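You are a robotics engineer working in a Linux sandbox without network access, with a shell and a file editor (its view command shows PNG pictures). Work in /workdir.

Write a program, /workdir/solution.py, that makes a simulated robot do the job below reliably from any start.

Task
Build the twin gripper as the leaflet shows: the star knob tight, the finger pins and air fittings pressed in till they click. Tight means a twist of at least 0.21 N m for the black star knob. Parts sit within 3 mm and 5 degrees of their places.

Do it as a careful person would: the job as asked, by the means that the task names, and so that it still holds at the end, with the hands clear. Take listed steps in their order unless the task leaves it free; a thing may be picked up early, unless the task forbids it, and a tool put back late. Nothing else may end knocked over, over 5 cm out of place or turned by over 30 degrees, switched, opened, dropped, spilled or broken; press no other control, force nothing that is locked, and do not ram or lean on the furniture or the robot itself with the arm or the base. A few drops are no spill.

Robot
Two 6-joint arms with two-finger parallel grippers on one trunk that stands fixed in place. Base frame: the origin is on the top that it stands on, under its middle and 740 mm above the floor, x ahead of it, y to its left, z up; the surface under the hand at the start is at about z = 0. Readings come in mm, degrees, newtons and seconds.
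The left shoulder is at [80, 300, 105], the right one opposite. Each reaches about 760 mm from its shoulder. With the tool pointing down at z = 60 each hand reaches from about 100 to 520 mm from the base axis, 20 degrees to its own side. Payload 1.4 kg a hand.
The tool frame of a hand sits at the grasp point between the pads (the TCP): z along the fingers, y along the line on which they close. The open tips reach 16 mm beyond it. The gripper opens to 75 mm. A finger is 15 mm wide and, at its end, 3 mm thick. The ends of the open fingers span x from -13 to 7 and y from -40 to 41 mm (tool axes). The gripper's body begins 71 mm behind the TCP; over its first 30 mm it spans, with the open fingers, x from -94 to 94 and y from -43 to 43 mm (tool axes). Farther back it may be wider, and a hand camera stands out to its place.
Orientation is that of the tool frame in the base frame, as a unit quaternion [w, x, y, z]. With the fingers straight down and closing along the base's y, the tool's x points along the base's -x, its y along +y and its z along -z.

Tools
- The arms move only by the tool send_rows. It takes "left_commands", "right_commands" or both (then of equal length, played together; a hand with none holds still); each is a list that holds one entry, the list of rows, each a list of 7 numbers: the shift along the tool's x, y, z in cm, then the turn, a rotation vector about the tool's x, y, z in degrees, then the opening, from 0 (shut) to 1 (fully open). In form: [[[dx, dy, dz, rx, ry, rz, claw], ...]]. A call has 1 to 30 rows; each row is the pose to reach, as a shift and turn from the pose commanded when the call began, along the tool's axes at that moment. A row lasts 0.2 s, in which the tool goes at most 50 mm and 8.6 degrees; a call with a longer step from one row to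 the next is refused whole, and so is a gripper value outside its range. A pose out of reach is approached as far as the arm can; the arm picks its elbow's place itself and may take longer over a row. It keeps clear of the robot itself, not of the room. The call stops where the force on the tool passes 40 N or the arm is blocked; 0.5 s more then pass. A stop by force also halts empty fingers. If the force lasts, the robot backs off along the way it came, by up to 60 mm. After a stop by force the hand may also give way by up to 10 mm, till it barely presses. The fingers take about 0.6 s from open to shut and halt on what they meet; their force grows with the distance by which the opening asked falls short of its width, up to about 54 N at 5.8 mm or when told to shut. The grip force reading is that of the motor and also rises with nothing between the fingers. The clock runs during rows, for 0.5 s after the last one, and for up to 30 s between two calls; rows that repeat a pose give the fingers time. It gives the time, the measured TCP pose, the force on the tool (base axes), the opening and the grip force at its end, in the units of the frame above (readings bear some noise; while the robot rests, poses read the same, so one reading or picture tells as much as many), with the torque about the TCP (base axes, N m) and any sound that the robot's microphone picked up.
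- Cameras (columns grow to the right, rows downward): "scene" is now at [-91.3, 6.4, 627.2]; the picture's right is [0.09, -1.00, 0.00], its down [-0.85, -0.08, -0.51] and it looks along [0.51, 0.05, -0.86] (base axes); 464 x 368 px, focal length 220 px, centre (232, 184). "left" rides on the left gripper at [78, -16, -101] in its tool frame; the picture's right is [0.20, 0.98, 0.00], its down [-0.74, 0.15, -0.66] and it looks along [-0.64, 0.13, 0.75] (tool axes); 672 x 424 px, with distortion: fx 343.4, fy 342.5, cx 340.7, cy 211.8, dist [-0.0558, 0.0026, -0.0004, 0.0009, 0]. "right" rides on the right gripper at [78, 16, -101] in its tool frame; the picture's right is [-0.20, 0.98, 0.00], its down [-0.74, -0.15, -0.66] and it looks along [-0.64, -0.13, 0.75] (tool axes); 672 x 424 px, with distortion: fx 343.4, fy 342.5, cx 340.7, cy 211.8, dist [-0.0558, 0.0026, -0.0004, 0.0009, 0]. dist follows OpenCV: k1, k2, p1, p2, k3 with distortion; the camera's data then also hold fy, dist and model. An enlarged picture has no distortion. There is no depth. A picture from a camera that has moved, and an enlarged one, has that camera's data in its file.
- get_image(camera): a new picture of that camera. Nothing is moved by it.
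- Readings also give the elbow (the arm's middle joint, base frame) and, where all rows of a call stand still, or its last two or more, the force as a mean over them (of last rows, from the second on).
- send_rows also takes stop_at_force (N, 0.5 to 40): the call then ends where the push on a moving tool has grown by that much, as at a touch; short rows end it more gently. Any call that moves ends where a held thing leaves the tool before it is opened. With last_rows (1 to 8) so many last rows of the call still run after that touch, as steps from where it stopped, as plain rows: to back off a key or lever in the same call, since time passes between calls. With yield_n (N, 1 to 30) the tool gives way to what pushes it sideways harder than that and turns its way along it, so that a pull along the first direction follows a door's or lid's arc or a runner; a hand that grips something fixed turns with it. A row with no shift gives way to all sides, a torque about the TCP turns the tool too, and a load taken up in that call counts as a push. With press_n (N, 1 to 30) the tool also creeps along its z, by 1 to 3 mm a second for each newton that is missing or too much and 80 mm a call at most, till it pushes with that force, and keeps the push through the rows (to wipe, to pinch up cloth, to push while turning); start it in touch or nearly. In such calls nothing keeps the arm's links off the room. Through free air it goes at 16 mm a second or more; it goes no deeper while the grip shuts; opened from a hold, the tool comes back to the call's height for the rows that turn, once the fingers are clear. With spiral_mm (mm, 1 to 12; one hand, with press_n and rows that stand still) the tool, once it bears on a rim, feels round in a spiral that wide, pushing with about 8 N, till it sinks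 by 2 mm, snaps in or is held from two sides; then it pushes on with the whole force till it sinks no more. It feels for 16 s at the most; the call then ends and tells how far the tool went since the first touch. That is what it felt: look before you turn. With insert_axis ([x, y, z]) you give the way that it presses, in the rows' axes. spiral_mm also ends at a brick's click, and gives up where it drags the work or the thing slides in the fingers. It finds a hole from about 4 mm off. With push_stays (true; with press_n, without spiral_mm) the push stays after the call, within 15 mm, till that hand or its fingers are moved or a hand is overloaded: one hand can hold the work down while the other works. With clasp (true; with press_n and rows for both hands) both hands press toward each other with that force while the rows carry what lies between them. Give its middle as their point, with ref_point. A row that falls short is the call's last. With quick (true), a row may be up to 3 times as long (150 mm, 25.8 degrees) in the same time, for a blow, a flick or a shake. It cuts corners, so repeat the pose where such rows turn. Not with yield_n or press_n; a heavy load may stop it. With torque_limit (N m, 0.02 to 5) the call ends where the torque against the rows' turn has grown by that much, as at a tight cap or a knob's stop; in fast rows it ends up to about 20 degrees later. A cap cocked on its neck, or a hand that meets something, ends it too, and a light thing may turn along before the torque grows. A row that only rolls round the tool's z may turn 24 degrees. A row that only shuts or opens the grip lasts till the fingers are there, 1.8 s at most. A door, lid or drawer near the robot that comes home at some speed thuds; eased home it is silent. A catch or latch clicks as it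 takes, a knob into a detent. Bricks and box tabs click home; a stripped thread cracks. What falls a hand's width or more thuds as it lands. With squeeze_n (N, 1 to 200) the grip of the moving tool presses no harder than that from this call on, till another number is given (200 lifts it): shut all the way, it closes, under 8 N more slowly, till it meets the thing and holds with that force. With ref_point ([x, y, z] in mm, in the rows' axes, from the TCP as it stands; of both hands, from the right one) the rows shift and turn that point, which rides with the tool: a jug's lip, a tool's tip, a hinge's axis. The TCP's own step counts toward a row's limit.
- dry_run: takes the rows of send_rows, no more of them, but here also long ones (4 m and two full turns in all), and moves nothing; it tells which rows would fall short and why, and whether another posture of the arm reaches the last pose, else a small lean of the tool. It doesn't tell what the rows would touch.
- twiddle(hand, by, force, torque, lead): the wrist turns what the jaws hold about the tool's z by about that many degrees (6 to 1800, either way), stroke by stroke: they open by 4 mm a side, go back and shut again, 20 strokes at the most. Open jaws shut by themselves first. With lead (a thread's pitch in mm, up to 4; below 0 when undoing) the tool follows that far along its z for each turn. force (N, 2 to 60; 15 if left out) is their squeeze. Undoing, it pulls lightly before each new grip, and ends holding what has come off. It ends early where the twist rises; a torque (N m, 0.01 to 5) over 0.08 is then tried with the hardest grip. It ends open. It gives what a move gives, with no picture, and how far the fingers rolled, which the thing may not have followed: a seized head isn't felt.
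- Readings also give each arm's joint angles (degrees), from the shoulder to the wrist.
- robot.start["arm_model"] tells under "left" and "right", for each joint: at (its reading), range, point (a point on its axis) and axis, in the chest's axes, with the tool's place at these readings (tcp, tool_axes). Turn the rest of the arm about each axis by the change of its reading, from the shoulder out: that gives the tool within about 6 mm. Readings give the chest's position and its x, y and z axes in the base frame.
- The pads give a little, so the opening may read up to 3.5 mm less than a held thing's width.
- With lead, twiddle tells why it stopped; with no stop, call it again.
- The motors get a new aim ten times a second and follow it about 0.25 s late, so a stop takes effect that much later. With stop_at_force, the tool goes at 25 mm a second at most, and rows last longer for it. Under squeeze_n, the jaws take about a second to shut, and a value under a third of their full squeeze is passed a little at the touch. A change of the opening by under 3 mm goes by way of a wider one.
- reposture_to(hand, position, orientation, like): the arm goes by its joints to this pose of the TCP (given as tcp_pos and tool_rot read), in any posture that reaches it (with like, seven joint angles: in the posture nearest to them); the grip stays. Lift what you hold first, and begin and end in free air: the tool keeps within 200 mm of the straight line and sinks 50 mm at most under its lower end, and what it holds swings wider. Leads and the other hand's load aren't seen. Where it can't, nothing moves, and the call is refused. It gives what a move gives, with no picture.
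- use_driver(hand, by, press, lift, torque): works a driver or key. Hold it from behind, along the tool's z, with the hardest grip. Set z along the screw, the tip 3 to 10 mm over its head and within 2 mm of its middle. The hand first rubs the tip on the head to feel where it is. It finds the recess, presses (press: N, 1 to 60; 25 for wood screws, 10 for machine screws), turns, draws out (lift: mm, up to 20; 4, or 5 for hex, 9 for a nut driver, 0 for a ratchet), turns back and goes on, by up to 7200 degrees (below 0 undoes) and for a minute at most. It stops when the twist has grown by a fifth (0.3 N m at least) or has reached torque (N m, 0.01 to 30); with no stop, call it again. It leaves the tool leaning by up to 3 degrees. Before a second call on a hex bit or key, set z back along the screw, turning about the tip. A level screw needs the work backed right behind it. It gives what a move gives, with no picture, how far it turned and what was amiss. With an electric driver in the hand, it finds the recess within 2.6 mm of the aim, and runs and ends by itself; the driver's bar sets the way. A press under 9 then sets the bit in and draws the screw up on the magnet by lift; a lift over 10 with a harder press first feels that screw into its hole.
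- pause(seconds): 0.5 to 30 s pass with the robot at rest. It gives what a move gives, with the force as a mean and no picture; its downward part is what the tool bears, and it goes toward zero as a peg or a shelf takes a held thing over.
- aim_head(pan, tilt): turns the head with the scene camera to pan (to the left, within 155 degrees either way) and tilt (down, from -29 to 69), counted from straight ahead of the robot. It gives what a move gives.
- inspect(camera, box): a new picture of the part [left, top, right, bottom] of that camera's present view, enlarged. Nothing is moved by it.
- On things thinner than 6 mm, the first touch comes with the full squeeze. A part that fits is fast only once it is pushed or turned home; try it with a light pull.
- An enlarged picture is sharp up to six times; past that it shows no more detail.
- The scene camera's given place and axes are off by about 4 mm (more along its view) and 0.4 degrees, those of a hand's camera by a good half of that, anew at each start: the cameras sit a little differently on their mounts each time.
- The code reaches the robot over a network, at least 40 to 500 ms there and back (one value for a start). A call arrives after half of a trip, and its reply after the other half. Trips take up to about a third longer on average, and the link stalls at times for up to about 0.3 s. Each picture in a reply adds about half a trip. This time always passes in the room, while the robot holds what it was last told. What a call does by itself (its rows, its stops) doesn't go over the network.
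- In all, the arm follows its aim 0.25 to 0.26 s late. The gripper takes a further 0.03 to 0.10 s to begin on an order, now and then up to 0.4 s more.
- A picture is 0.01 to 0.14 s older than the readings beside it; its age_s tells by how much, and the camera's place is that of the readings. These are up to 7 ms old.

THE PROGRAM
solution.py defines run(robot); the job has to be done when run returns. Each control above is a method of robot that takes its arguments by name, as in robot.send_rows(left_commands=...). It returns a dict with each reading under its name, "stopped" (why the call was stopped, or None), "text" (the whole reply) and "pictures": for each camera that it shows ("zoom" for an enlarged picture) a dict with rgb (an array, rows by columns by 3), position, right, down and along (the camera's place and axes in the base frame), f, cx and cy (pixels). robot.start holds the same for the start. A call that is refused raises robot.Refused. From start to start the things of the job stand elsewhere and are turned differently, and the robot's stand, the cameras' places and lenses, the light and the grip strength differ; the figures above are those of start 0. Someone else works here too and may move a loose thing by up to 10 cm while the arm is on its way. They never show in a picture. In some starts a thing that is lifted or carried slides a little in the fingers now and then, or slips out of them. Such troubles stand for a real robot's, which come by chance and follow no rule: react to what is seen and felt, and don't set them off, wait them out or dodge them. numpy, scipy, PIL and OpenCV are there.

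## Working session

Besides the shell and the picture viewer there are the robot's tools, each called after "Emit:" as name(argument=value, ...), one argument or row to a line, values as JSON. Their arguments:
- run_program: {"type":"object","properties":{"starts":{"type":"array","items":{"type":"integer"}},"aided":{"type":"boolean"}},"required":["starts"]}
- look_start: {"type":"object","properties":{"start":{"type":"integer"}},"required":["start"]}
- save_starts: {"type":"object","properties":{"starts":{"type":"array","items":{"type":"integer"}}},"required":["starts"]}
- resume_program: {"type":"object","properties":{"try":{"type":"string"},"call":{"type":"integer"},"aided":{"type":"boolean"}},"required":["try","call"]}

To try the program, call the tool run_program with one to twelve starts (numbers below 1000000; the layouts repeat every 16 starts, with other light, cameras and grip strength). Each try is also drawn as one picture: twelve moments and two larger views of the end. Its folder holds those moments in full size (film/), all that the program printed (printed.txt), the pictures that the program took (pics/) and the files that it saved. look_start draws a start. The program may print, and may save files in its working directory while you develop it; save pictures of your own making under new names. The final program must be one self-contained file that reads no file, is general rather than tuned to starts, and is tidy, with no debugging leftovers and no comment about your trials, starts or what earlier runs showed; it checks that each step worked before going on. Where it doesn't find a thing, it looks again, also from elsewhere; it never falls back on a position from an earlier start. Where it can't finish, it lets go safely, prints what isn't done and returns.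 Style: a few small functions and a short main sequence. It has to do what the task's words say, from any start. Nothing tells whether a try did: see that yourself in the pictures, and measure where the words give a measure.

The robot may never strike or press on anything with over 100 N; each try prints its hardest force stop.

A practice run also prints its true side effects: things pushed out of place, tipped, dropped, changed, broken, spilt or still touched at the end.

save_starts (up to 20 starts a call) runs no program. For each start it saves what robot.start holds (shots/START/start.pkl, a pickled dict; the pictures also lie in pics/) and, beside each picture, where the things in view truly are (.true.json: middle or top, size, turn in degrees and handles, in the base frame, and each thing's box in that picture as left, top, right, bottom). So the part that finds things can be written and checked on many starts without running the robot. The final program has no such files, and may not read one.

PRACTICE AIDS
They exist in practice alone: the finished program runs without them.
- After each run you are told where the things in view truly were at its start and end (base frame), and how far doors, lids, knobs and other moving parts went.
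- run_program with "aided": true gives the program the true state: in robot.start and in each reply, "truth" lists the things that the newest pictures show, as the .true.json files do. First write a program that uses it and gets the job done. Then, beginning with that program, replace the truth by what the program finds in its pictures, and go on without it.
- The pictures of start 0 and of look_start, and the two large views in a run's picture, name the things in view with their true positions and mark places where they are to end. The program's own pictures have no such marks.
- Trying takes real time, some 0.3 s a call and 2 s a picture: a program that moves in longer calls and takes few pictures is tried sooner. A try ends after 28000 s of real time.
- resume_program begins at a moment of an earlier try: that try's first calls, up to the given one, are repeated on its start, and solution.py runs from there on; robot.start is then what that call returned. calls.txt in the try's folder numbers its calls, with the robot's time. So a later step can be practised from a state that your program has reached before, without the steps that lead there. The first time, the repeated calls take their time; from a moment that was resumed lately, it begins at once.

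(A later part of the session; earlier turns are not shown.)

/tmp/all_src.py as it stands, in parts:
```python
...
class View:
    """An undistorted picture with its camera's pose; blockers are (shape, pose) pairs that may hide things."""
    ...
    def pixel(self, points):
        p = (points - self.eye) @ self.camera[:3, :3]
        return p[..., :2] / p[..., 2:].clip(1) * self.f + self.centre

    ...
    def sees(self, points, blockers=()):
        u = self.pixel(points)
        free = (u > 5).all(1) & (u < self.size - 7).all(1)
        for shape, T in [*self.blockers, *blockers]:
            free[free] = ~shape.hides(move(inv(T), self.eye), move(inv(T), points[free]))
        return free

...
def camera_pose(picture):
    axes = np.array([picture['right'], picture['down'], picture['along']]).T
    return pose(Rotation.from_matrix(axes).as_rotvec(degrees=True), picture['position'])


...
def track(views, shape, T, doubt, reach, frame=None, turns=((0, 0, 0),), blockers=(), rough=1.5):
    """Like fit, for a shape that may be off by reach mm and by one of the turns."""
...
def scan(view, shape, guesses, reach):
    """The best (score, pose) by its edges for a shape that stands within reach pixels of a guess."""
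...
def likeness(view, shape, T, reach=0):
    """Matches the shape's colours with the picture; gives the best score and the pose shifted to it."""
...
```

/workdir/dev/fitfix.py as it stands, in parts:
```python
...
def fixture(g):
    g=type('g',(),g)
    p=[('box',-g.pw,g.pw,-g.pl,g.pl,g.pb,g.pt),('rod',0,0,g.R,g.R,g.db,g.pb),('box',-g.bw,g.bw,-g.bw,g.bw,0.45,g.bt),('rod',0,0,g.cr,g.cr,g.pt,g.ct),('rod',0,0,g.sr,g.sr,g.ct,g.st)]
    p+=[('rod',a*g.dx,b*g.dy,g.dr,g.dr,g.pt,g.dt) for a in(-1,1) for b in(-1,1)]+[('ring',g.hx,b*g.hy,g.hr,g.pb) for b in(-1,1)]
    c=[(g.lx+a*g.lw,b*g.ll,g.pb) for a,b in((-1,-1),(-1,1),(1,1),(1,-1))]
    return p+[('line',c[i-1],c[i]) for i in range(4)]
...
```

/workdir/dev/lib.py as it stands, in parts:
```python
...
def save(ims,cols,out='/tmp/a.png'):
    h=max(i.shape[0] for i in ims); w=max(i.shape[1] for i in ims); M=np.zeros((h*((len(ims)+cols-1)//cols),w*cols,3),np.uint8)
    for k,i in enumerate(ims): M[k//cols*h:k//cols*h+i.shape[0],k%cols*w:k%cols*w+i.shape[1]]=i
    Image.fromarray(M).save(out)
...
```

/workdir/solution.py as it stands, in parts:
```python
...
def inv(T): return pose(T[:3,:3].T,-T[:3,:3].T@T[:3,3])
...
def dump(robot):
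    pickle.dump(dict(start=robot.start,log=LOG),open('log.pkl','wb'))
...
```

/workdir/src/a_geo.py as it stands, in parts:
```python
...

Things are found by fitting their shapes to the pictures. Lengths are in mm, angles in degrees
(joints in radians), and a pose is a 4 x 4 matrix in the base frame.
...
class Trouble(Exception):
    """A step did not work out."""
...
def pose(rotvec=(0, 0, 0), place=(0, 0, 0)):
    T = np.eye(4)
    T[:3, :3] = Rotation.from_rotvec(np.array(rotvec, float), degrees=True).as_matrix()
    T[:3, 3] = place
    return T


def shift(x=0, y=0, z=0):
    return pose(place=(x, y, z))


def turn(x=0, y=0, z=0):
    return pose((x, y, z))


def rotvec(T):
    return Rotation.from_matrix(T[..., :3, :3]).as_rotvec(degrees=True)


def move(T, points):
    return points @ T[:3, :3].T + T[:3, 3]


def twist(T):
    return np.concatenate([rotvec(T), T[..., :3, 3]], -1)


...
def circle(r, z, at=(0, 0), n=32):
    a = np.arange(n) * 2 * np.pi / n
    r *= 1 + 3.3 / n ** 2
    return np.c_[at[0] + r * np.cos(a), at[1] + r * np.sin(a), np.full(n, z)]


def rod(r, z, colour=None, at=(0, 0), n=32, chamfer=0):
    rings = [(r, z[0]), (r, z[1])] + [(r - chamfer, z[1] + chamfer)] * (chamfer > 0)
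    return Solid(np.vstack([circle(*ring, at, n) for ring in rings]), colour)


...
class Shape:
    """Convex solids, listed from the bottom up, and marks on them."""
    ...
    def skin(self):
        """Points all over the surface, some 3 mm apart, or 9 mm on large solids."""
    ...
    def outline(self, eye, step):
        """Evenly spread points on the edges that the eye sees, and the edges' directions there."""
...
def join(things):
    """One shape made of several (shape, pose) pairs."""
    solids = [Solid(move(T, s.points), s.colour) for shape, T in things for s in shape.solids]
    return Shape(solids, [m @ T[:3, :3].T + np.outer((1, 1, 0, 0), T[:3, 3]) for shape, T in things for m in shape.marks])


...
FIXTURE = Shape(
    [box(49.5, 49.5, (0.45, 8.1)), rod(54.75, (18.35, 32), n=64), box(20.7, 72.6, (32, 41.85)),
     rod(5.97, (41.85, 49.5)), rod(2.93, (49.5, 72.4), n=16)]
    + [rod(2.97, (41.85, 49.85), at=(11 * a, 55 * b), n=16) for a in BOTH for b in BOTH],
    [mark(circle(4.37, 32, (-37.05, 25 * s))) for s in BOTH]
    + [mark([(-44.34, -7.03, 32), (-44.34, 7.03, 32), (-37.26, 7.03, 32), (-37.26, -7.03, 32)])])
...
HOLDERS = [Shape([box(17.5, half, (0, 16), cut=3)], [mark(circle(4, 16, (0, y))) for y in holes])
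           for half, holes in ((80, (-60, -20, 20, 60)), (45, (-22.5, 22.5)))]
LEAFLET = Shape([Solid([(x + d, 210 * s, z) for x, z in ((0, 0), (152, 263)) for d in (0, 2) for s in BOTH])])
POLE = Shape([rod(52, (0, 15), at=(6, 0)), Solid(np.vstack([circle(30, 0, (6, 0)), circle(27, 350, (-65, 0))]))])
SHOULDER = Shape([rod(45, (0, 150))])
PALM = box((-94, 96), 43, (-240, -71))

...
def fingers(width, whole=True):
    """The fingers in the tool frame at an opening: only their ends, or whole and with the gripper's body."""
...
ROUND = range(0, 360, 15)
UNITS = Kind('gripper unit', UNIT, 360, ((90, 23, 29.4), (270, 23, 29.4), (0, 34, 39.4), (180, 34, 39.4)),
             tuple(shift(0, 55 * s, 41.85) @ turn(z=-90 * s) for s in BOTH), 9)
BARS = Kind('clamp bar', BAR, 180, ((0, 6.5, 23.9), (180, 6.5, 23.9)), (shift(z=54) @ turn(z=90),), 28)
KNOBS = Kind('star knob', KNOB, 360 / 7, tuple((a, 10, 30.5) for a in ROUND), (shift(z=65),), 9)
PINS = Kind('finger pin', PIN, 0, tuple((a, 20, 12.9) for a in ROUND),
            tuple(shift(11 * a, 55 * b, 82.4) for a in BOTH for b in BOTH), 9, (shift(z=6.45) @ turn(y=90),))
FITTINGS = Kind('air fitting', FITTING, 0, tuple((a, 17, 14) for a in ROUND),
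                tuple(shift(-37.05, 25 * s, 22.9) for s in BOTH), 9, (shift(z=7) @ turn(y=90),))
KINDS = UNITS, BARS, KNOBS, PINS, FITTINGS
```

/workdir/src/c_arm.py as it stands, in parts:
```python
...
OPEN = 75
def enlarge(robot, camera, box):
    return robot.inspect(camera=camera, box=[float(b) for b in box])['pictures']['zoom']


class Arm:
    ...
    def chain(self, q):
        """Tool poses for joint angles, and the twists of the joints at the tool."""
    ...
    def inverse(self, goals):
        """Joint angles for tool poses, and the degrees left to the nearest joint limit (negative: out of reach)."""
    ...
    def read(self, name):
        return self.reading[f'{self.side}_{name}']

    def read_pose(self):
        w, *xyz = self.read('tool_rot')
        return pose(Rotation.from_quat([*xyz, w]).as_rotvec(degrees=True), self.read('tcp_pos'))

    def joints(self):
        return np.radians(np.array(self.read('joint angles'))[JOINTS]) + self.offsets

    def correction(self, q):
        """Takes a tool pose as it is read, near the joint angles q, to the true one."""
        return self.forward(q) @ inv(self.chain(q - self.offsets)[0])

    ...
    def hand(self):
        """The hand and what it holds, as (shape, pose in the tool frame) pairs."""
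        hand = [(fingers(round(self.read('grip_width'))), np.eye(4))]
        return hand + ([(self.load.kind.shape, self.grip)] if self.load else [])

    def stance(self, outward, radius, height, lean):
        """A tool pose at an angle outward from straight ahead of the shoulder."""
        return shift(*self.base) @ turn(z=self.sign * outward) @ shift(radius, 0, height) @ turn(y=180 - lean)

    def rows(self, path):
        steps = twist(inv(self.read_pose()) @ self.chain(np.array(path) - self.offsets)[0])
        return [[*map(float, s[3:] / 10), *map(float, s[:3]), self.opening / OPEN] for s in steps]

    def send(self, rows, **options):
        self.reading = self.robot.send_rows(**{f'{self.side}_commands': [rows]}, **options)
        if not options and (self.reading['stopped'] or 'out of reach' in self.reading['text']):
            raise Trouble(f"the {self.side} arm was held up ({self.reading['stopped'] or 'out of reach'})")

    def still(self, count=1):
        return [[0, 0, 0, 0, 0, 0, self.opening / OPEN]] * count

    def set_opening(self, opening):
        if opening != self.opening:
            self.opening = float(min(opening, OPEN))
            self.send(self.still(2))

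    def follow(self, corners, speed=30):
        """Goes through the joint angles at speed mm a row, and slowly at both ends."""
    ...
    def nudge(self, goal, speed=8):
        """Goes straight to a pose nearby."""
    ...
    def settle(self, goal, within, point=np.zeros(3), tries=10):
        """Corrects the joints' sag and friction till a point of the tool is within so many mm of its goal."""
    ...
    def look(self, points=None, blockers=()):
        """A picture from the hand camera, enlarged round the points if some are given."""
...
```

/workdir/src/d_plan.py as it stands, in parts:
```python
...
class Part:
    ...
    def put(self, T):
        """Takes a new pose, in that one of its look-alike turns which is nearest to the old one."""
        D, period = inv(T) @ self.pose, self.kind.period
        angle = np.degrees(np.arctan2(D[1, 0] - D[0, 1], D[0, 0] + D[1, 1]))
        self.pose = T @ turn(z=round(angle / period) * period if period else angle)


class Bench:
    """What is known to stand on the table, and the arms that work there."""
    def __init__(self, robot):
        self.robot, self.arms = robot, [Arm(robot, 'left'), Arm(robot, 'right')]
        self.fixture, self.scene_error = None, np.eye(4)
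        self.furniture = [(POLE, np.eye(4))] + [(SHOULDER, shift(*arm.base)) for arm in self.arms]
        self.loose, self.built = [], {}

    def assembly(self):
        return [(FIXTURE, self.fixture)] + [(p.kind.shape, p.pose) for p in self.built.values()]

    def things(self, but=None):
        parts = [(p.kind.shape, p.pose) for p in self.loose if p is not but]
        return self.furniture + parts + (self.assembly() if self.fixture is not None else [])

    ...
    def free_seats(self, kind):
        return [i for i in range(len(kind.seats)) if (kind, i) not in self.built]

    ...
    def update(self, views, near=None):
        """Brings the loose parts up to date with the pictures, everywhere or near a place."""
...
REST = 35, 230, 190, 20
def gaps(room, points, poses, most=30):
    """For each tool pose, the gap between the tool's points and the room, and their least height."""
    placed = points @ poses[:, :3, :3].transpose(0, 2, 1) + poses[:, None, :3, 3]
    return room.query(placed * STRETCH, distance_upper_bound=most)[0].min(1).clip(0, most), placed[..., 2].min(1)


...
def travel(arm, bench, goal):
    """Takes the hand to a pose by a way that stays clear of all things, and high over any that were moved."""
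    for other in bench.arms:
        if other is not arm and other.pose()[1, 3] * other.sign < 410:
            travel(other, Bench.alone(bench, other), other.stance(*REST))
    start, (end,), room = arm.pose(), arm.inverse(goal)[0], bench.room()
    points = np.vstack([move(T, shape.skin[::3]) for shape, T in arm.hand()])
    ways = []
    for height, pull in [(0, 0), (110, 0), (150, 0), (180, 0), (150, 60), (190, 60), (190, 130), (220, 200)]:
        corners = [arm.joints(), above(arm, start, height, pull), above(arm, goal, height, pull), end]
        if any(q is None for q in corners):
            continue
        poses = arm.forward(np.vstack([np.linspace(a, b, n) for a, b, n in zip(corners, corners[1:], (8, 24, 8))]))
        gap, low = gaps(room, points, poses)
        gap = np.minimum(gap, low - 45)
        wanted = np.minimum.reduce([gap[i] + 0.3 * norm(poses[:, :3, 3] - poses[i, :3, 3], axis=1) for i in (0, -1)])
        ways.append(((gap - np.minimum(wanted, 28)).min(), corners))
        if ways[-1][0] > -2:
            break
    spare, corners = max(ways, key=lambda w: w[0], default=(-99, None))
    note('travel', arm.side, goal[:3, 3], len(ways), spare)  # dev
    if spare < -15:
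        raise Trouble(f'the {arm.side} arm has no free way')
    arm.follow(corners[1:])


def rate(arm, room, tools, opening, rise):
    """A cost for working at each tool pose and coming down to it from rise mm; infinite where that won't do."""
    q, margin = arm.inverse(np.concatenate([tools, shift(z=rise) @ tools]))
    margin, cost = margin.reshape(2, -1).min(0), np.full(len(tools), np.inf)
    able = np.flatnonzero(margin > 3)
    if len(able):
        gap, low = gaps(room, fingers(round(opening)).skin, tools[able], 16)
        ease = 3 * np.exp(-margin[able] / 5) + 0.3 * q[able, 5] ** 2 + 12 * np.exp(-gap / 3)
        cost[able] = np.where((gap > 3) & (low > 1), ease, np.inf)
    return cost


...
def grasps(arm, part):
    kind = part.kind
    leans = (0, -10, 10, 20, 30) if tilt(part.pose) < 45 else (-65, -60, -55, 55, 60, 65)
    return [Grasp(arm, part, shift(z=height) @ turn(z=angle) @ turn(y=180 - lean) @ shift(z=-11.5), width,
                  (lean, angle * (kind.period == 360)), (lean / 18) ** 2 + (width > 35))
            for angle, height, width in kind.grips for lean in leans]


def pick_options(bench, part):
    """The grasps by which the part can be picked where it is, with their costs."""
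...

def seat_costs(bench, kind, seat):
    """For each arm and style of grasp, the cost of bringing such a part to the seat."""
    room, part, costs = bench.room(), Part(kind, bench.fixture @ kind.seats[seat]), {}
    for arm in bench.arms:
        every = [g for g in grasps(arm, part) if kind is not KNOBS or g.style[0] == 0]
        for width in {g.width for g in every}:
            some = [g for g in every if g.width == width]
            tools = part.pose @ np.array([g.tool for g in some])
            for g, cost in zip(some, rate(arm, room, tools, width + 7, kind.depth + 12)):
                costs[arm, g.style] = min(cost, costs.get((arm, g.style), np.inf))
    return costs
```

```bash
cd /workdir && python3 - <<'E'
s=open('/workdir/src/a_geo.py').read()
s=s.replace("SHOULDER = Shape([rod(45, (0, 150))])\n","")
open('/workdir/src/a_geo.py','w').write(s)
s=open('/workdir/src/d_plan.py').read()
s=s.replace(" + [(SHOULDER, shift(*arm.base)) for arm in self.arms]","")
s=s.replace('''    for other in bench.arms:
        if other is not arm and other.pose()[1, 3] * other.sign < 410:
            travel(other, Bench.alone(bench, other), other.stance(*REST))
''','')
s=s.replace('''def rate(''','''def make_room(arm, bench):
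    """Takes the other hand out of this one's way."""
    for other in bench.arms:
        if other is not arm and other.pose()[1, 3] * other.sign < 410:
            travel(other, bench, other.stance(*REST))


def rate(''')
s=s.replace("ease = 3 * np.exp(-margin[able] / 5) + 0.3 * q[able, 5] ** 2 + 12 * np.exp(-gap / 3)","""folded = (np.degrees(q[able, 2]) - 125).clip(0) / 8
        ease = 3 * np.exp(-margin[able] / 5) + 0.3 * q[able, 5] ** 2 + folded + 12 * np.exp(-gap / 3)""")
s=s.replace("(0, -10, 10, 20, 30) if","(-20, -10, 0, 10, 20, 30, 40) if")
s=s.replace("(low > 1)","(low > 0)")
a=s.index("def seat_costs(")
s=s[:a]+'''def put_costs(room, arm, part, rise, upright=False):
    """For each style of grasp, the cost for the arm of putting the part where it is."""
    every, costs = [g for g in grasps(arm, part) if not (upright and g.style[0])], {}
    for width in {g.width for g in every}:
        some = [g for g in every if g.width == width]
        for g, cost in zip(some, rate(arm, room, part.pose @ np.array([g.tool for g in some]), width + 7, rise)):
            costs[arm, g.style] = min(cost, costs.get((arm, g.style), np.inf))
    return costs


def seat_costs(bench, kind, seat):
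    room, part = bench.room(), Part(kind, bench.fixture @ kind.seats[seat])
    return {key: cost for arm in bench.arms
            for key, cost in put_costs(room, arm, part, kind.depth + 12, kind is KNOBS).items()}


def best_grasp(options, onward):
    """The cheapest grasp that the robot allows, counting the onward cost of its arm and style."""
    ranked = sorted(((g.cost + onward.get((g.arm, g.style), np.inf), g) for g in options), key=lambda r: r[0])
    return next(((cost, g) for cost, g in ranked[:25] if cost < np.inf and g.arm.allows(g.part.pose @ g.tool)),
                (np.inf, None))


def best_turn(arm, bench, T, rise):
    """Of the held part's look-alike poses at T, the one that the arm reaches best, and its cost."""
    period = arm.load.kind.period
    poses = np.array([T @ turn(z=a) for a in np.arange(0, 359, period if period > 90 else 10)])
    cost = rate(arm, bench.room(), poses @ inv(arm.grip), arm.read('grip_width') + 8, rise)
    return poses[cost.argmin()], cost.min()
'''
open('/workdir/src/d_plan.py','w').write(s)
s=open('/workdir/src/c_arm.py').read()
s=s.replace('''    def still(self''','''    def allows(self, T):
        """Asks the robot whether the hand may come down to a pose close to its own body."""
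        q, _ = self.inverse([self.stance(0, 260, 190, 20), shift(z=50) @ T, T])
        if np.degrees(q[2, 2]) < 115 and norm(T[:2, 3]) > 170:
            return True
        text = self.robot.dry_run(**{f'{self.side}_commands': [self.rows(q)]})['text']
        note('dry', T[:3, 3], np.degrees(q[2]), text[:400])  # dev
        return 'row 3' not in text

    def still(self''')
open('/workdir/src/c_arm.py','w').write(s)
E
cat > src/e_job.py <<'E'


# ---------------------------------------------------------------- looking round

def scene_view(bench, place=None, detail=1.0):
    """A scene picture: all of it, or round a place with so many mm to a pixel."""
    picture = bench.robot.get_image(camera='scene')['pictures']['scene'] if place is None else None
    if place is None:
        bench.overview = View(picture, bench.scene_error @ camera_pose(picture))
        return bench.overview
    view = bench.overview
    half = view.size / 2 * detail * view.f / ((place - view.eye) @ view.camera[:3, 2])
    middle = np.clip(view.pixel(np.array(place)), half, view.size - half)
    picture = enlarge(bench.robot, 'scene', [*middle - half, *middle + half])
    return View(picture, bench.scene_error @ camera_pose(picture), bench.furniture)


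def guesses_in(view, xs, ys, angles):
    places = np.array([(x, y, 0) for x in xs for y in ys], float)
    return [shift(*p) @ turn(z=a) for p in places[view.sees(places)] for a in angles]


def find_fixed(views, shape, name):
    """The pose of a thing that is fixed to the table, from the picture that shows it best."""
    grid = range(120, 450, 80), range(-420, 420, 80), range(-18, 19, 6)
    score, T = max((scan(view, shape, guesses_in(view, *grid), 60) for view in views), key=lambda r: r[0])
    note('fixed', name, score, T[:3, 3])  # dev
    if score < 0.15:
        raise Trouble(f'the {name} was not found')
    return T


def find_leaflets(bench):
    found = []
    for pan in (40, -40, 0):
        bench.robot.aim_head(pan=pan, tilt=60 if pan == 0 else 48)
        view = scene_view(bench)
        for y in np.sign(pan) * np.array([350, 650]) if pan else [0]:
            guesses = guesses_in(view, range(250, 560, 50), y + np.arange(-250, 251, 50), (-6, 0, 6))
            found.append(scan(view, LEAFLET, guesses, 12))
    note('leaflets', [(round(s, 2), T[:3, 3].round()) for s, T in found])  # dev
    poses = []
    for score, T in sorted(found, key=lambda r: -r[0]):
        if score > 0.24 and all(norm(T[:3, 3] - U[:3, 3]) > 380 for U in poses):
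            poses.append(T)
    return poses


def tiles(bench):
    return [scene_view(bench, (x, y, 15)) for x in (130, 370) for y in (-290, 60, 410)]


def stand_aside(bench):
    for arm in bench.arms:
        if bench.fixture is None:
            arm.follow(arm.inverse([arm.stance(0, 250, 200, 20)])[0])
        else:
            travel(arm, bench, arm.stance(*REST))
        arm.follow(arm.inverse([arm.stance(105, 250, 200, 20), arm.stance(105, 470, 200, 30)])[0])


def come_back(bench):
    for arm in bench.arms:
        arm.follow(arm.inverse([arm.stance(105, 250, 200, 20), arm.stance(*REST)])[0])


def survey(bench):
    """Finds the fixture, the furniture and the loose parts with the arms out of the scene camera's way."""
    stand_aside(bench)
    leaflets = find_leaflets(bench)
    views = tiles(bench)
    rough = find_fixed(views, FIXTURE, 'fixture')
    holders = [find_fixed(views, shape, 'holder') for shape in HOLDERS]
    T, _ = track([scene_view(bench, rough[:3, 3] + (0, 0, 30), 0.6)], FIXTURE, rough, (0.5, 0.5, 3, 8, 8, 8), 5)
    bench.scene_error = shift(z=-T[2, 3])
    bench.fixture = shift(*T[:2, 3]) @ turn(z=rotvec(T)[2])
    bench.furniture += [(shape, shift(*U[:2, 3]) @ turn(z=rotvec(U)[2]))
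                        for shape, U in [*zip(HOLDERS, holders), *((LEAFLET, U) for U in leaflets)]]
    for view in views:
        view.eye[2] -= T[2, 3]
        view.blockers = bench.things()
    bench.update(views)
    come_back(bench)


def viewpoints(arm, bench, count):
    """Tool poses from which the camera looks at the fixture and that tell most about the joints' errors."""
    target = bench.fixture[:3, 3] + (0, 0, 35)
    heading = np.degrees(np.arctan2(*(target - arm.base)[1::-1]))
    turns = [turn(z=heading + a) @ turn(x=side) @ turn(y=180 - lean)
             for a in range(-75, 76, 25) for side in (-15, 0, 15) for lean in (-15, 0, 15)]
    tools = np.array([shift(*target) @ R @ shift(*-move(arm.mount, np.array([0, -0.12 * far, far]))) for R in turns
                      for far in (220, 260, 300)])
    q, margin = arm.inverse(tools)
    gap, low = gaps(bench.room(), fingers(OPEN).skin[::3], tools, 40)
    able = np.flatnonzero((margin > 8) & (gap >= 40) & (low > 85) & (np.degrees(q[:, 2]) < 125))
    J = np.concatenate([arm.chain(q[able])[1] * (2, 2, 2, 1, 1, 1) / 30, np.tile(np.eye(6)[3:] * 8, (len(able), 1, 1))], 1)
    known, chosen = np.eye(9), []
    for _ in range(count * (len(able) > 0)):
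        best = np.linalg.slogdet(known + J @ J.transpose(0, 2, 1))[1].argmax()
        known, chosen = known + J[best] @ J[best].T, chosen + [able[best]]
    return tools[sorted(chosen, key=lambda i: q[i, 5])]


def calibrate(arm, bench):
    """Finds how the camera sits, from the fingers, and the joints' errors, from views of the fixture."""
    make_room(arm, bench)
    target, lenses, sights = bench.fixture @ shift(z=35), [], []

    def misses(x):
        stand = shift(*arm.base) @ pose(x[6:9], x[9:]) @ shift(*-arm.base)
        tools = [stand @ arm.chain(q + np.radians(x[:6]))[0] @ inv(arm.chain(q)[0]) for q, _, _ in sights]
        seen = [tool @ camera @ arm.lens @ fixture for tool, (_, camera, fixture) in zip(tools, sights)]
        miss = twist(inv(target) @ np.array(seen) @ shift(z=35)) * (4, 4, 4, 2, 2, 2)
        return np.r_[miss.ravel(), x / (3, 3, 3, 3, 3, 3, 0.3, 0.3, 0.3, 10, 10, 4)], stand

    for tool in viewpoints(arm, bench, 5):
        travel(arm, bench, tool)
        view, q = arm.look(), arm.joints()
        T, share = track([view], fingers(OPEN, False), view.tool, (0.17, 0.17, 0.17, 3, 3, 3), 8, view.tool)
        lenses += [twist(inv(arm.mount) @ inv(T) @ view.camera)] * (share > 0.5)
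        camera = inv(arm.correction(q)) @ view.camera @ inv(arm.lens)
        arm.lens = pose(*np.split(np.median(lenses, 0), 2)) if lenses else arm.lens
        view.blockers = [(fingers(OPEN), T), *[(p.kind.shape, p.pose) for p in bench.loose]]
        T = bench.fixture
        for reach, angles in ((45, (-6, -3, 0, 3, 6)), (8, (-1.5, 0, 1.5))):
            T, found = track([view], FIXTURE, T, (5, 5, 5, 25, 25, 25), reach, None, [(0, 0, a) for a in angles], rough=4)
        note('sight', arm.side, share, found, twist(inv(bench.fixture) @ T), twist(arm.lens))  # dev
        shot('cal', view, [(FIXTURE, T)])  # dev
        if found > 0.55:
            sights.append((q - arm.offsets, camera, inv(view.camera) @ T))
            x = least_squares(lambda x: misses(x)[0], np.zeros(12), loss='soft_l1').x
            arm.offsets, arm.stand = np.radians(x[:6]), misses(x)[1]
            note('errors', x, misses(x)[0][:-12].std())  # dev
    if len(sights) < 2 or not lenses:
        raise Trouble(f'the {arm.side} camera did not find the fixture')


# ---------------------------------------------------------------- handling

def hand_view(arm, bench, points=None, but=None):
    """A hand picture in which all but one thing count as being in the way."""
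    view = arm.look(points, bench.things(but))
    view.blockers.append((arm.hand()[0][0], view.tool))
    return view


def lift(arm, least=20):
    """Goes straight up by at least so much, and till the hand and its load are above all loose things."""
    T = arm.pose()
    low = min(move(T @ U, shape.corners)[:, 2].min() for shape, U in arm.hand())
    for rise in np.linspace(max(least, 60 - low), 10, 5):
        if arm.inverse(shift(z=rise) @ T)[1] > 1:
            return arm.nudge(shift(z=rise) @ T, 12)


def sight(arm, bench, part, doubt, reach):
    """Measures a part's pose in a close picture; tells whether it is there."""
    shape = part.kind.shape
    view = hand_view(arm, bench, move(part.pose, shape.corners), part)
    T, found = track([view], shape, part.pose, doubt, reach)
    score = likeness(view, shape, T, 1)[0]
    note('sight', part.kind.name, found, score, twist(inv(part.pose) @ T))  # dev
    shot('sight', view, [(shape, T)])  # dev
    if found > 0.5 and score > 0.3:
        part.put(T)
    return found > 0.5 and score > 0.3


def pick(bench, grasp):
    """Picks a part; gives False if it is no longer where the plan had it."""
    arm, part = grasp.arm, grasp.part
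    make_room(arm, bench)
    arm.set_opening(grasp.width + 13)
    planned = part.pose @ grasp.tool
    travel(arm, bench, shift(z=max(20, 75 - planned[2, 3])) @ planned)
    view = arm.look(None, bench.furniture + bench.assembly())
    view.blockers.append((arm.hand()[0][0], view.tool))
    bench.update([view], part.middle)
    shot('hover', view, [(p.kind.shape, p.pose) for p in bench.loose])  # dev
    change = twist(inv(planned) @ part.pose @ grasp.tool)
    note('change', change)  # dev
    if part not in bench.loose or norm(change[:3]) > 10 or norm(change[3:]) > 7:
        return False
    arm.settle(shift(z=max(20, 55 - planned[2, 3])) @ part.pose @ grasp.tool, 2.5)
    arm.nudge(shift(z=6) @ part.pose @ grasp.tool)
    if not sight(arm, bench, part, (1, 1, 3, 4, 4, 3), 5):
        lift(arm)
        return False
    arm.settle(part.pose @ grasp.tool, 0.8, (0, 0, 11.5))
    arm.grip = inv(arm.pose()) @ part.pose
    arm.set_opening(0)
    note('gripped', arm.read('grip_width'), arm.read('finger_force'), twist(arm.grip))  # dev
    if abs(arm.read('grip_width') - grasp.width + 1.5) > 3.5:
        raise Trouble(f'the fingers did not get the {part.kind.name}')
    bench.loose.remove(part)
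    arm.load = part
    lift(arm)
    return True


def sight_load(arm, view):
    """Measures how the part sits in the fingers."""
    kind, hand = arm.load.kind, [(arm.hand()[0][0], view.tool)]
    if arm.read('grip_width') < 8:
        raise Trouble(f'the {kind.name} slipped out')
    frame, T = view.tool @ shift(z=8), view.tool @ arm.grip
    turns = [(0, a, 0) for a in range(-24, 25, 6)] + [(0, 0, a) for a in (-16, -8, 8, 16) if kind is KNOBS]
    T, found = track([view], kind.shape, T, (1, 8, 8 if kind is KNOBS else 1.5, 4, 1, 4), 8, frame, turns, hand)
    note('load', found, twist(inv(frame) @ T @ inv(arm.grip) @ shift(z=8)))  # dev
    shot('load', view, [(kind.shape, T)])  # dev
    if found < 0.45:
        raise Trouble(f'the {kind.name} was not seen in the fingers')
    arm.load.pose = view.tool @ arm.grip
    arm.load.put(T)
    arm.grip = inv(view.tool) @ arm.load.pose


def sight_seat(arm, bench, seat):
    """Measures the held part and where its seat is, as this hand sees it from here."""
    kind = arm.load.kind
    close = arm.look(np.vstack([move(T, kind.shape.corners) for T in (arm.pose() @ arm.grip, shift(z=kind.depth) @ seat)]))
    sight_load(arm, close)
    views = [arm.look(), close]
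    blockers = [(shape, close.tool @ T) for shape, T in arm.hand()] + [(p.kind.shape, p.pose) for p in bench.loose]
    T, found = track(views, join(bench.assembly()), np.eye(4), (1, 1, 1, 3, 3, 3), 6, shift(*seat[:3, 3]), blockers=blockers)
    note('seat', found, twist(inv(seat) @ T @ seat))  # dev
    shot('seat', views[0], [(join(bench.assembly()), T)], blockers)  # dev
    if found < 0.4:
        raise Trouble('the fixture was not seen')
    return T @ seat


def press(arm, force, **options):
    down = arm.read_pose()[:3, :3].T @ inv(arm.correction(arm.joints()))[:3, :3] @ (0, 0, -1)
    arm.send(arm.still(2), press_n=force, insert_axis=[float(v) for v in down], **options)


def insert(arm, bench, index):
    """Brings the held part over its seat, aligns it by eye and presses it in."""
    part, kind = arm.load, arm.load.kind
    seat, cost = best_turn(arm, bench, bench.fixture @ kind.seats[index], kind.depth + 12)
    if cost == np.inf:
        raise Trouble(f'the {kind.name} cannot be brought to its seat')
    travel(arm, bench, shift(z=kind.depth + 12) @ seat @ inv(arm.grip))
    for gap, within in ((5, 1), (1.5, 0.5)):
        seen = sight_seat(arm, bench, seat)
        arm.settle(seen @ shift(z=kind.depth + gap) @ inv(arm.grip), within, arm.grip[:3, 3])
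    press(arm, FORCE[kind.name], spiral_mm=3)
    note('pressed', twist(inv(seen) @ arm.pose() @ arm.grip))  # dev
    if kind is KNOBS:
        for _ in range(3):
            arm.reading = arm.robot.twiddle(hand=arm.side, by=1800, force=30, torque=0.3, lead=1)
            note('twiddled', twist(inv(seen) @ arm.pose() @ arm.grip))  # dev
            if 'twist' in arm.reading['text']:
                break
    arm.set_opening(arm.read('grip_width') + 9)
    arm.load, part.pose = None, seen
    lift(arm, 25)
    there = sight(arm, bench, part, (3, 3, 3, 3, 3, 3), 10)
    note('placed', there, twist(inv(seen) @ part.pose))  # dev
    part.pose = seat
    bench.built[kind, index] = part


FORCE = {'gripper unit': 10, 'clamp bar': 8, 'star knob': 5, 'finger pin': 25, 'air fitting': 25}


def install(bench, kind):
    """Puts one more part of a kind in its seat."""
    for _ in range(6):
        index = max(bench.free_seats(kind), key=lambda i: kind.seats[i][0, 3])
        onward = seat_costs(bench, kind, index)
        plans = [best_grasp(pick_options(bench, p), onward) for p in bench.loose if p.kind is kind]
        cost, grasp = max((p for p in plans if p[1]), key=lambda p: p[0], default=(0, None))
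        if grasp is None:
            raise Trouble(f'no {kind.name} can be reached')
        note('PLAN', kind.name, index, grasp.arm.side, grasp.style, cost, grasp.part.middle)  # dev
        if pick(bench, grasp):
            return insert(grasp.arm, bench, index)
    raise Trouble(f'the {kind.name} kept getting away')


def run(robot):
    bench = Bench(robot)
    survey(bench)
    for arm in bench.arms:
        calibrate(arm, bench)
    for kind in KINDS:
        while bench.free_seats(kind):
            install(bench, kind)
    for arm in bench.arms:
        travel(arm, bench, arm.stance(*REST))
E
cat > dev/debug.py <<'E'


# ---- dev only
import pickle, traceback, time as _time
from PIL import Image
np.set_printoptions(linewidth=250, suppress=True, precision=2)
_LOG = open('notes.txt', 'w', buffering=1); _N = [0, 0, 0.0]
def note(*a):
    print(f'{_N[0]:4d}', *[f'{x:.2f}' if isinstance(x, (float, np.floating)) else x for x in a], file=_LOG)
def shot(tag, v, items, blockers=()):
    _N[1] += 1
    im = (255 * (v.rgb / 255) ** .75).astype(np.uint8).copy()
    for shape, T in items:
        for x, y in v.outline(shape, T, blockers, 6)[1]: cv2.circle(im, (int(x * 16), int(y * 16)), 8, (0, 255, 0), -1, cv2.LINE_AA, 4)
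    Image.fromarray(im).save(f'v{_N[1]:03d}_{tag}.jpg', quality=88); note('  shot', _N[1], tag)
_STD = ('time_s', 'left_', 'right_', 'chest', 'head pan', 'left joints allow', 'right joints allow')
class _Spy:
    def __init__(s, robot): s._r = robot; s.start = robot.start; s.Refused = robot.Refused; s.tape = [('start', {}, robot.start)]
    def __getattr__(s, name):
        def call(**kw):
            _N[0] += 1
            r = getattr(s._r, name)(**kw); s.tape.append((name, kw, r))
            if name in ('send_rows', 'twiddle', 'pause'):
                _N[2] = r['time_s']
                extra = [l for l in r['text'].split('\n') if not l.startswith(_STD)]
                opt = {k: v for k, v in kw.items() if 'commands' not in k and k != 'insert_axis'}
                if extra or opt:
                    h = kw.get('hand') or ('left' if 'left_commands' in kw else 'right')
                    note('  >', name, opt, extra, 'F', r[h + '_wrist_force'], 'w', r[h + '_grip_width'], 't', r['time_s'])
            return r
        return call
_run = run
def run(robot):
    spy = _Spy(robot); t = _time.time()
    try: _run(spy)
    except Exception as e:
        note(traceback.format_exc()); print('EXC', repr(e))
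    note('END', _N[2], _time.time() - t)
    pickle.dump(spy.tape, open('tape.pkl', 'wb'))
E
cat > build.sh <<'E'
#!/bin/bash
cd /workdir
if [ "$1" = final ]; then cat src/*.py | grep -v '  # dev$' > solution.py; else cat src/*.py dev/debug.py $1 > solution.py; fi
python3 -c "import ast;ast.parse(open('/workdir/solution.py').read())" && wc -l solution.py
E
chmod +x build.sh; ./build.sh; df -h /workdir | tail -1
```

```text
1156 solution.py
/dev/vda        252G  1.9G   80G   3% /
```

Emit:
run_program(
  starts=[5],
)

```text
start 5: the program ran to its end; ended at 60 s after 24 calls; force stops 0; side effects: none; picture: runs/011_start5/film.png
truly, at the start (base frame, mm): blue gripper unit middle [246.0, 184.0, 25.0], turned 168.0 degrees; blue gripper unit middle [226.0, 355.0, 25.0], turned -122.0 degrees; red clamp bar middle [364.0, 195.0, 6.0], turned 67.0 degrees; orange finger pin middle [448.0, -158.0, 19.0], turned -40.0 degrees; orange finger pin middle [379.0, -108.0, 19.0], turned 80.0 degrees; black star knob middle [61.0, 142.0, 10.0], turned -153.0 degrees; brass air fitting middle [433.0, 99.0, 15.0], turned -39.0 degrees; green lens middle [320.0, -425.0, 19.0], turned -90.0 degrees; yellow lamp unit middle [235.0, -340.0, 19.0], turned -90.0 degrees; leaflet middle [568.0, 140.0, 133.0], turned -90.0 degrees; red lamp unit middle [325.0, -510.0, 19.0], turned -90.0 degrees; black terminal base middle [230.0, -510.0, 15.0], turned -90.0 degrees; leaflet middle [549.0, -630.0, 133.0], turned -90.0 degrees; scrap tray middle [235.0, 630.0, 14.0], turned -90.0 degrees
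truly, at the end (base frame, mm): blue gripper unit middle [246.0, 184.0, 25.0], turned 168.0 degrees; blue gripper unit middle [226.0, 355.0, 25.0], turned -122.0 degrees; red clamp bar middle [364.0, 195.0, 6.0], turned 67.0 degrees; orange finger pin middle [146.0, -118.0, 19.0], turned 89.0 degrees; orange finger pin middle [448.0, -158.0, 19.0], turned -40.0 degrees; black star knob middle [61.0, 142.0, 10.0], turned -153.0 degrees; brass air fitting middle [433.0, 99.0, 15.0], turned -39.0 degrees; brass air fitting middle [418.0, 13.0, 15.0], turned 67.0 degrees; white top cap middle [225.0, -425.0, 9.0], turned -90.0 degrees; green lens middle [320.0, -425.0, 19.0], turned -90.0 degrees; black terminal base middle [230.0, -510.0, 15.0], turned -90.0 degrees; yellow lamp unit middle [235.0, -340.0, 19.0], turned -90.0 degrees; red lamp unit middle [325.0, -510.0, 19.0], turned -90.0 degrees; leaflet middle [568.0, 140.0, 133.0], turned -90.0 degrees; leaflet middle [549.0, -630.0, 133.0], turned -90.0 degrees
EXC TypeError("can't multiply sequence by non-int of type 'numpy.bool'")
```

```bash
cd /workdir; ls; cat build.sh; wc -l src/*.py dev/debug.py; cat runs/011_start5/notes.txt
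```

```text
build.sh
dev
pics
runs
shots
solution.py
src
start0
#!/bin/bash
cd /workdir
if [ "$1" = final ]; then cat src/*.py | grep -v '  # dev$' > solution.py; else cat src/*.py dev/debug.py $1 > solution.py; fi
python3 -c "import ast;ast.parse(open('/workdir/solution.py').read())" && wc -l solution.py
  220 src/a_geo.py
  237 src/b_vis.py
  164 src/c_arm.py
  203 src/d_plan.py
  293 src/e_job.py
   39 dev/debug.py
 1156 total
  12 leaflets [(np.float32(0.34), array([472., 139.,  -1.])), (np.float32(0.29), array([346., 788.,   2.])), (np.float32(0.31), array([ 456., -629.,   -1.])), (np.float32(0.31), array([ 456., -629.,   -1.])), (np.float32(0.36), array([471., 140.,   0.]))]
  18 fixed fixture 0.27 [280.78  69.74  -5.23]
  18 fixed holder 0.31 [ 315.85 -132.34    2.15]
  18 fixed holder 0.31 [ 225.83 -115.46   -4.64]
  19 loose [('unit', array([245., 183.,  26.]), np.float64(0.95), 0), ('unit', array([225., 355.,  26.]), np.float64(0.92), 0), (' bar', array([364., 195.,   5.]), np.float64(0.97), 0), ('knob', array([ 61., 141.,  10.]), np.float64(0.83), 0), (' pin', array([ 449., -157.,   19.]), np.float64(0.95), 0), (' pin', array([168.,  65.,  19.]), np.float64(0.94), 0), (' pin', array([ 380., -108.,   19.]), np.float64(0.93), 0), (' pin', array([ 148., -120.,   19.]), np.float64(0.93), 0), ('ting', array([419.,  14.,  15.]), np.float64(0.8), 0), ('ting', array([433., 100.,  15.]), np.float64(0.76), 0)]
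  21 travel left [301.24 201.46 146.38] 1 2.00
  24 Traceback (most recent call last):
  File "solution.py", line 1152, in run
    try: _run(spy)
         ~~~~^^^^^
  File "solution.py", line 1112, in run
    calibrate(arm, bench)
    ~~~~~~~~~^^^^^^^^^^^^
  File "solution.py", line 945, in calibrate
    lenses += [twist(inv(arm.mount) @ inv(T) @ view.camera)] * (share > 0.5)
              ~~~~~~~~~~~~~~~~~~~~~~~~~~~~~~~~~~~~~~~~~~~~~~~^~~~~~~~~~~~~~~
TypeError: can't multiply sequence by non-int of type 'numpy.bool'

  24 END 59.10 44.87
```

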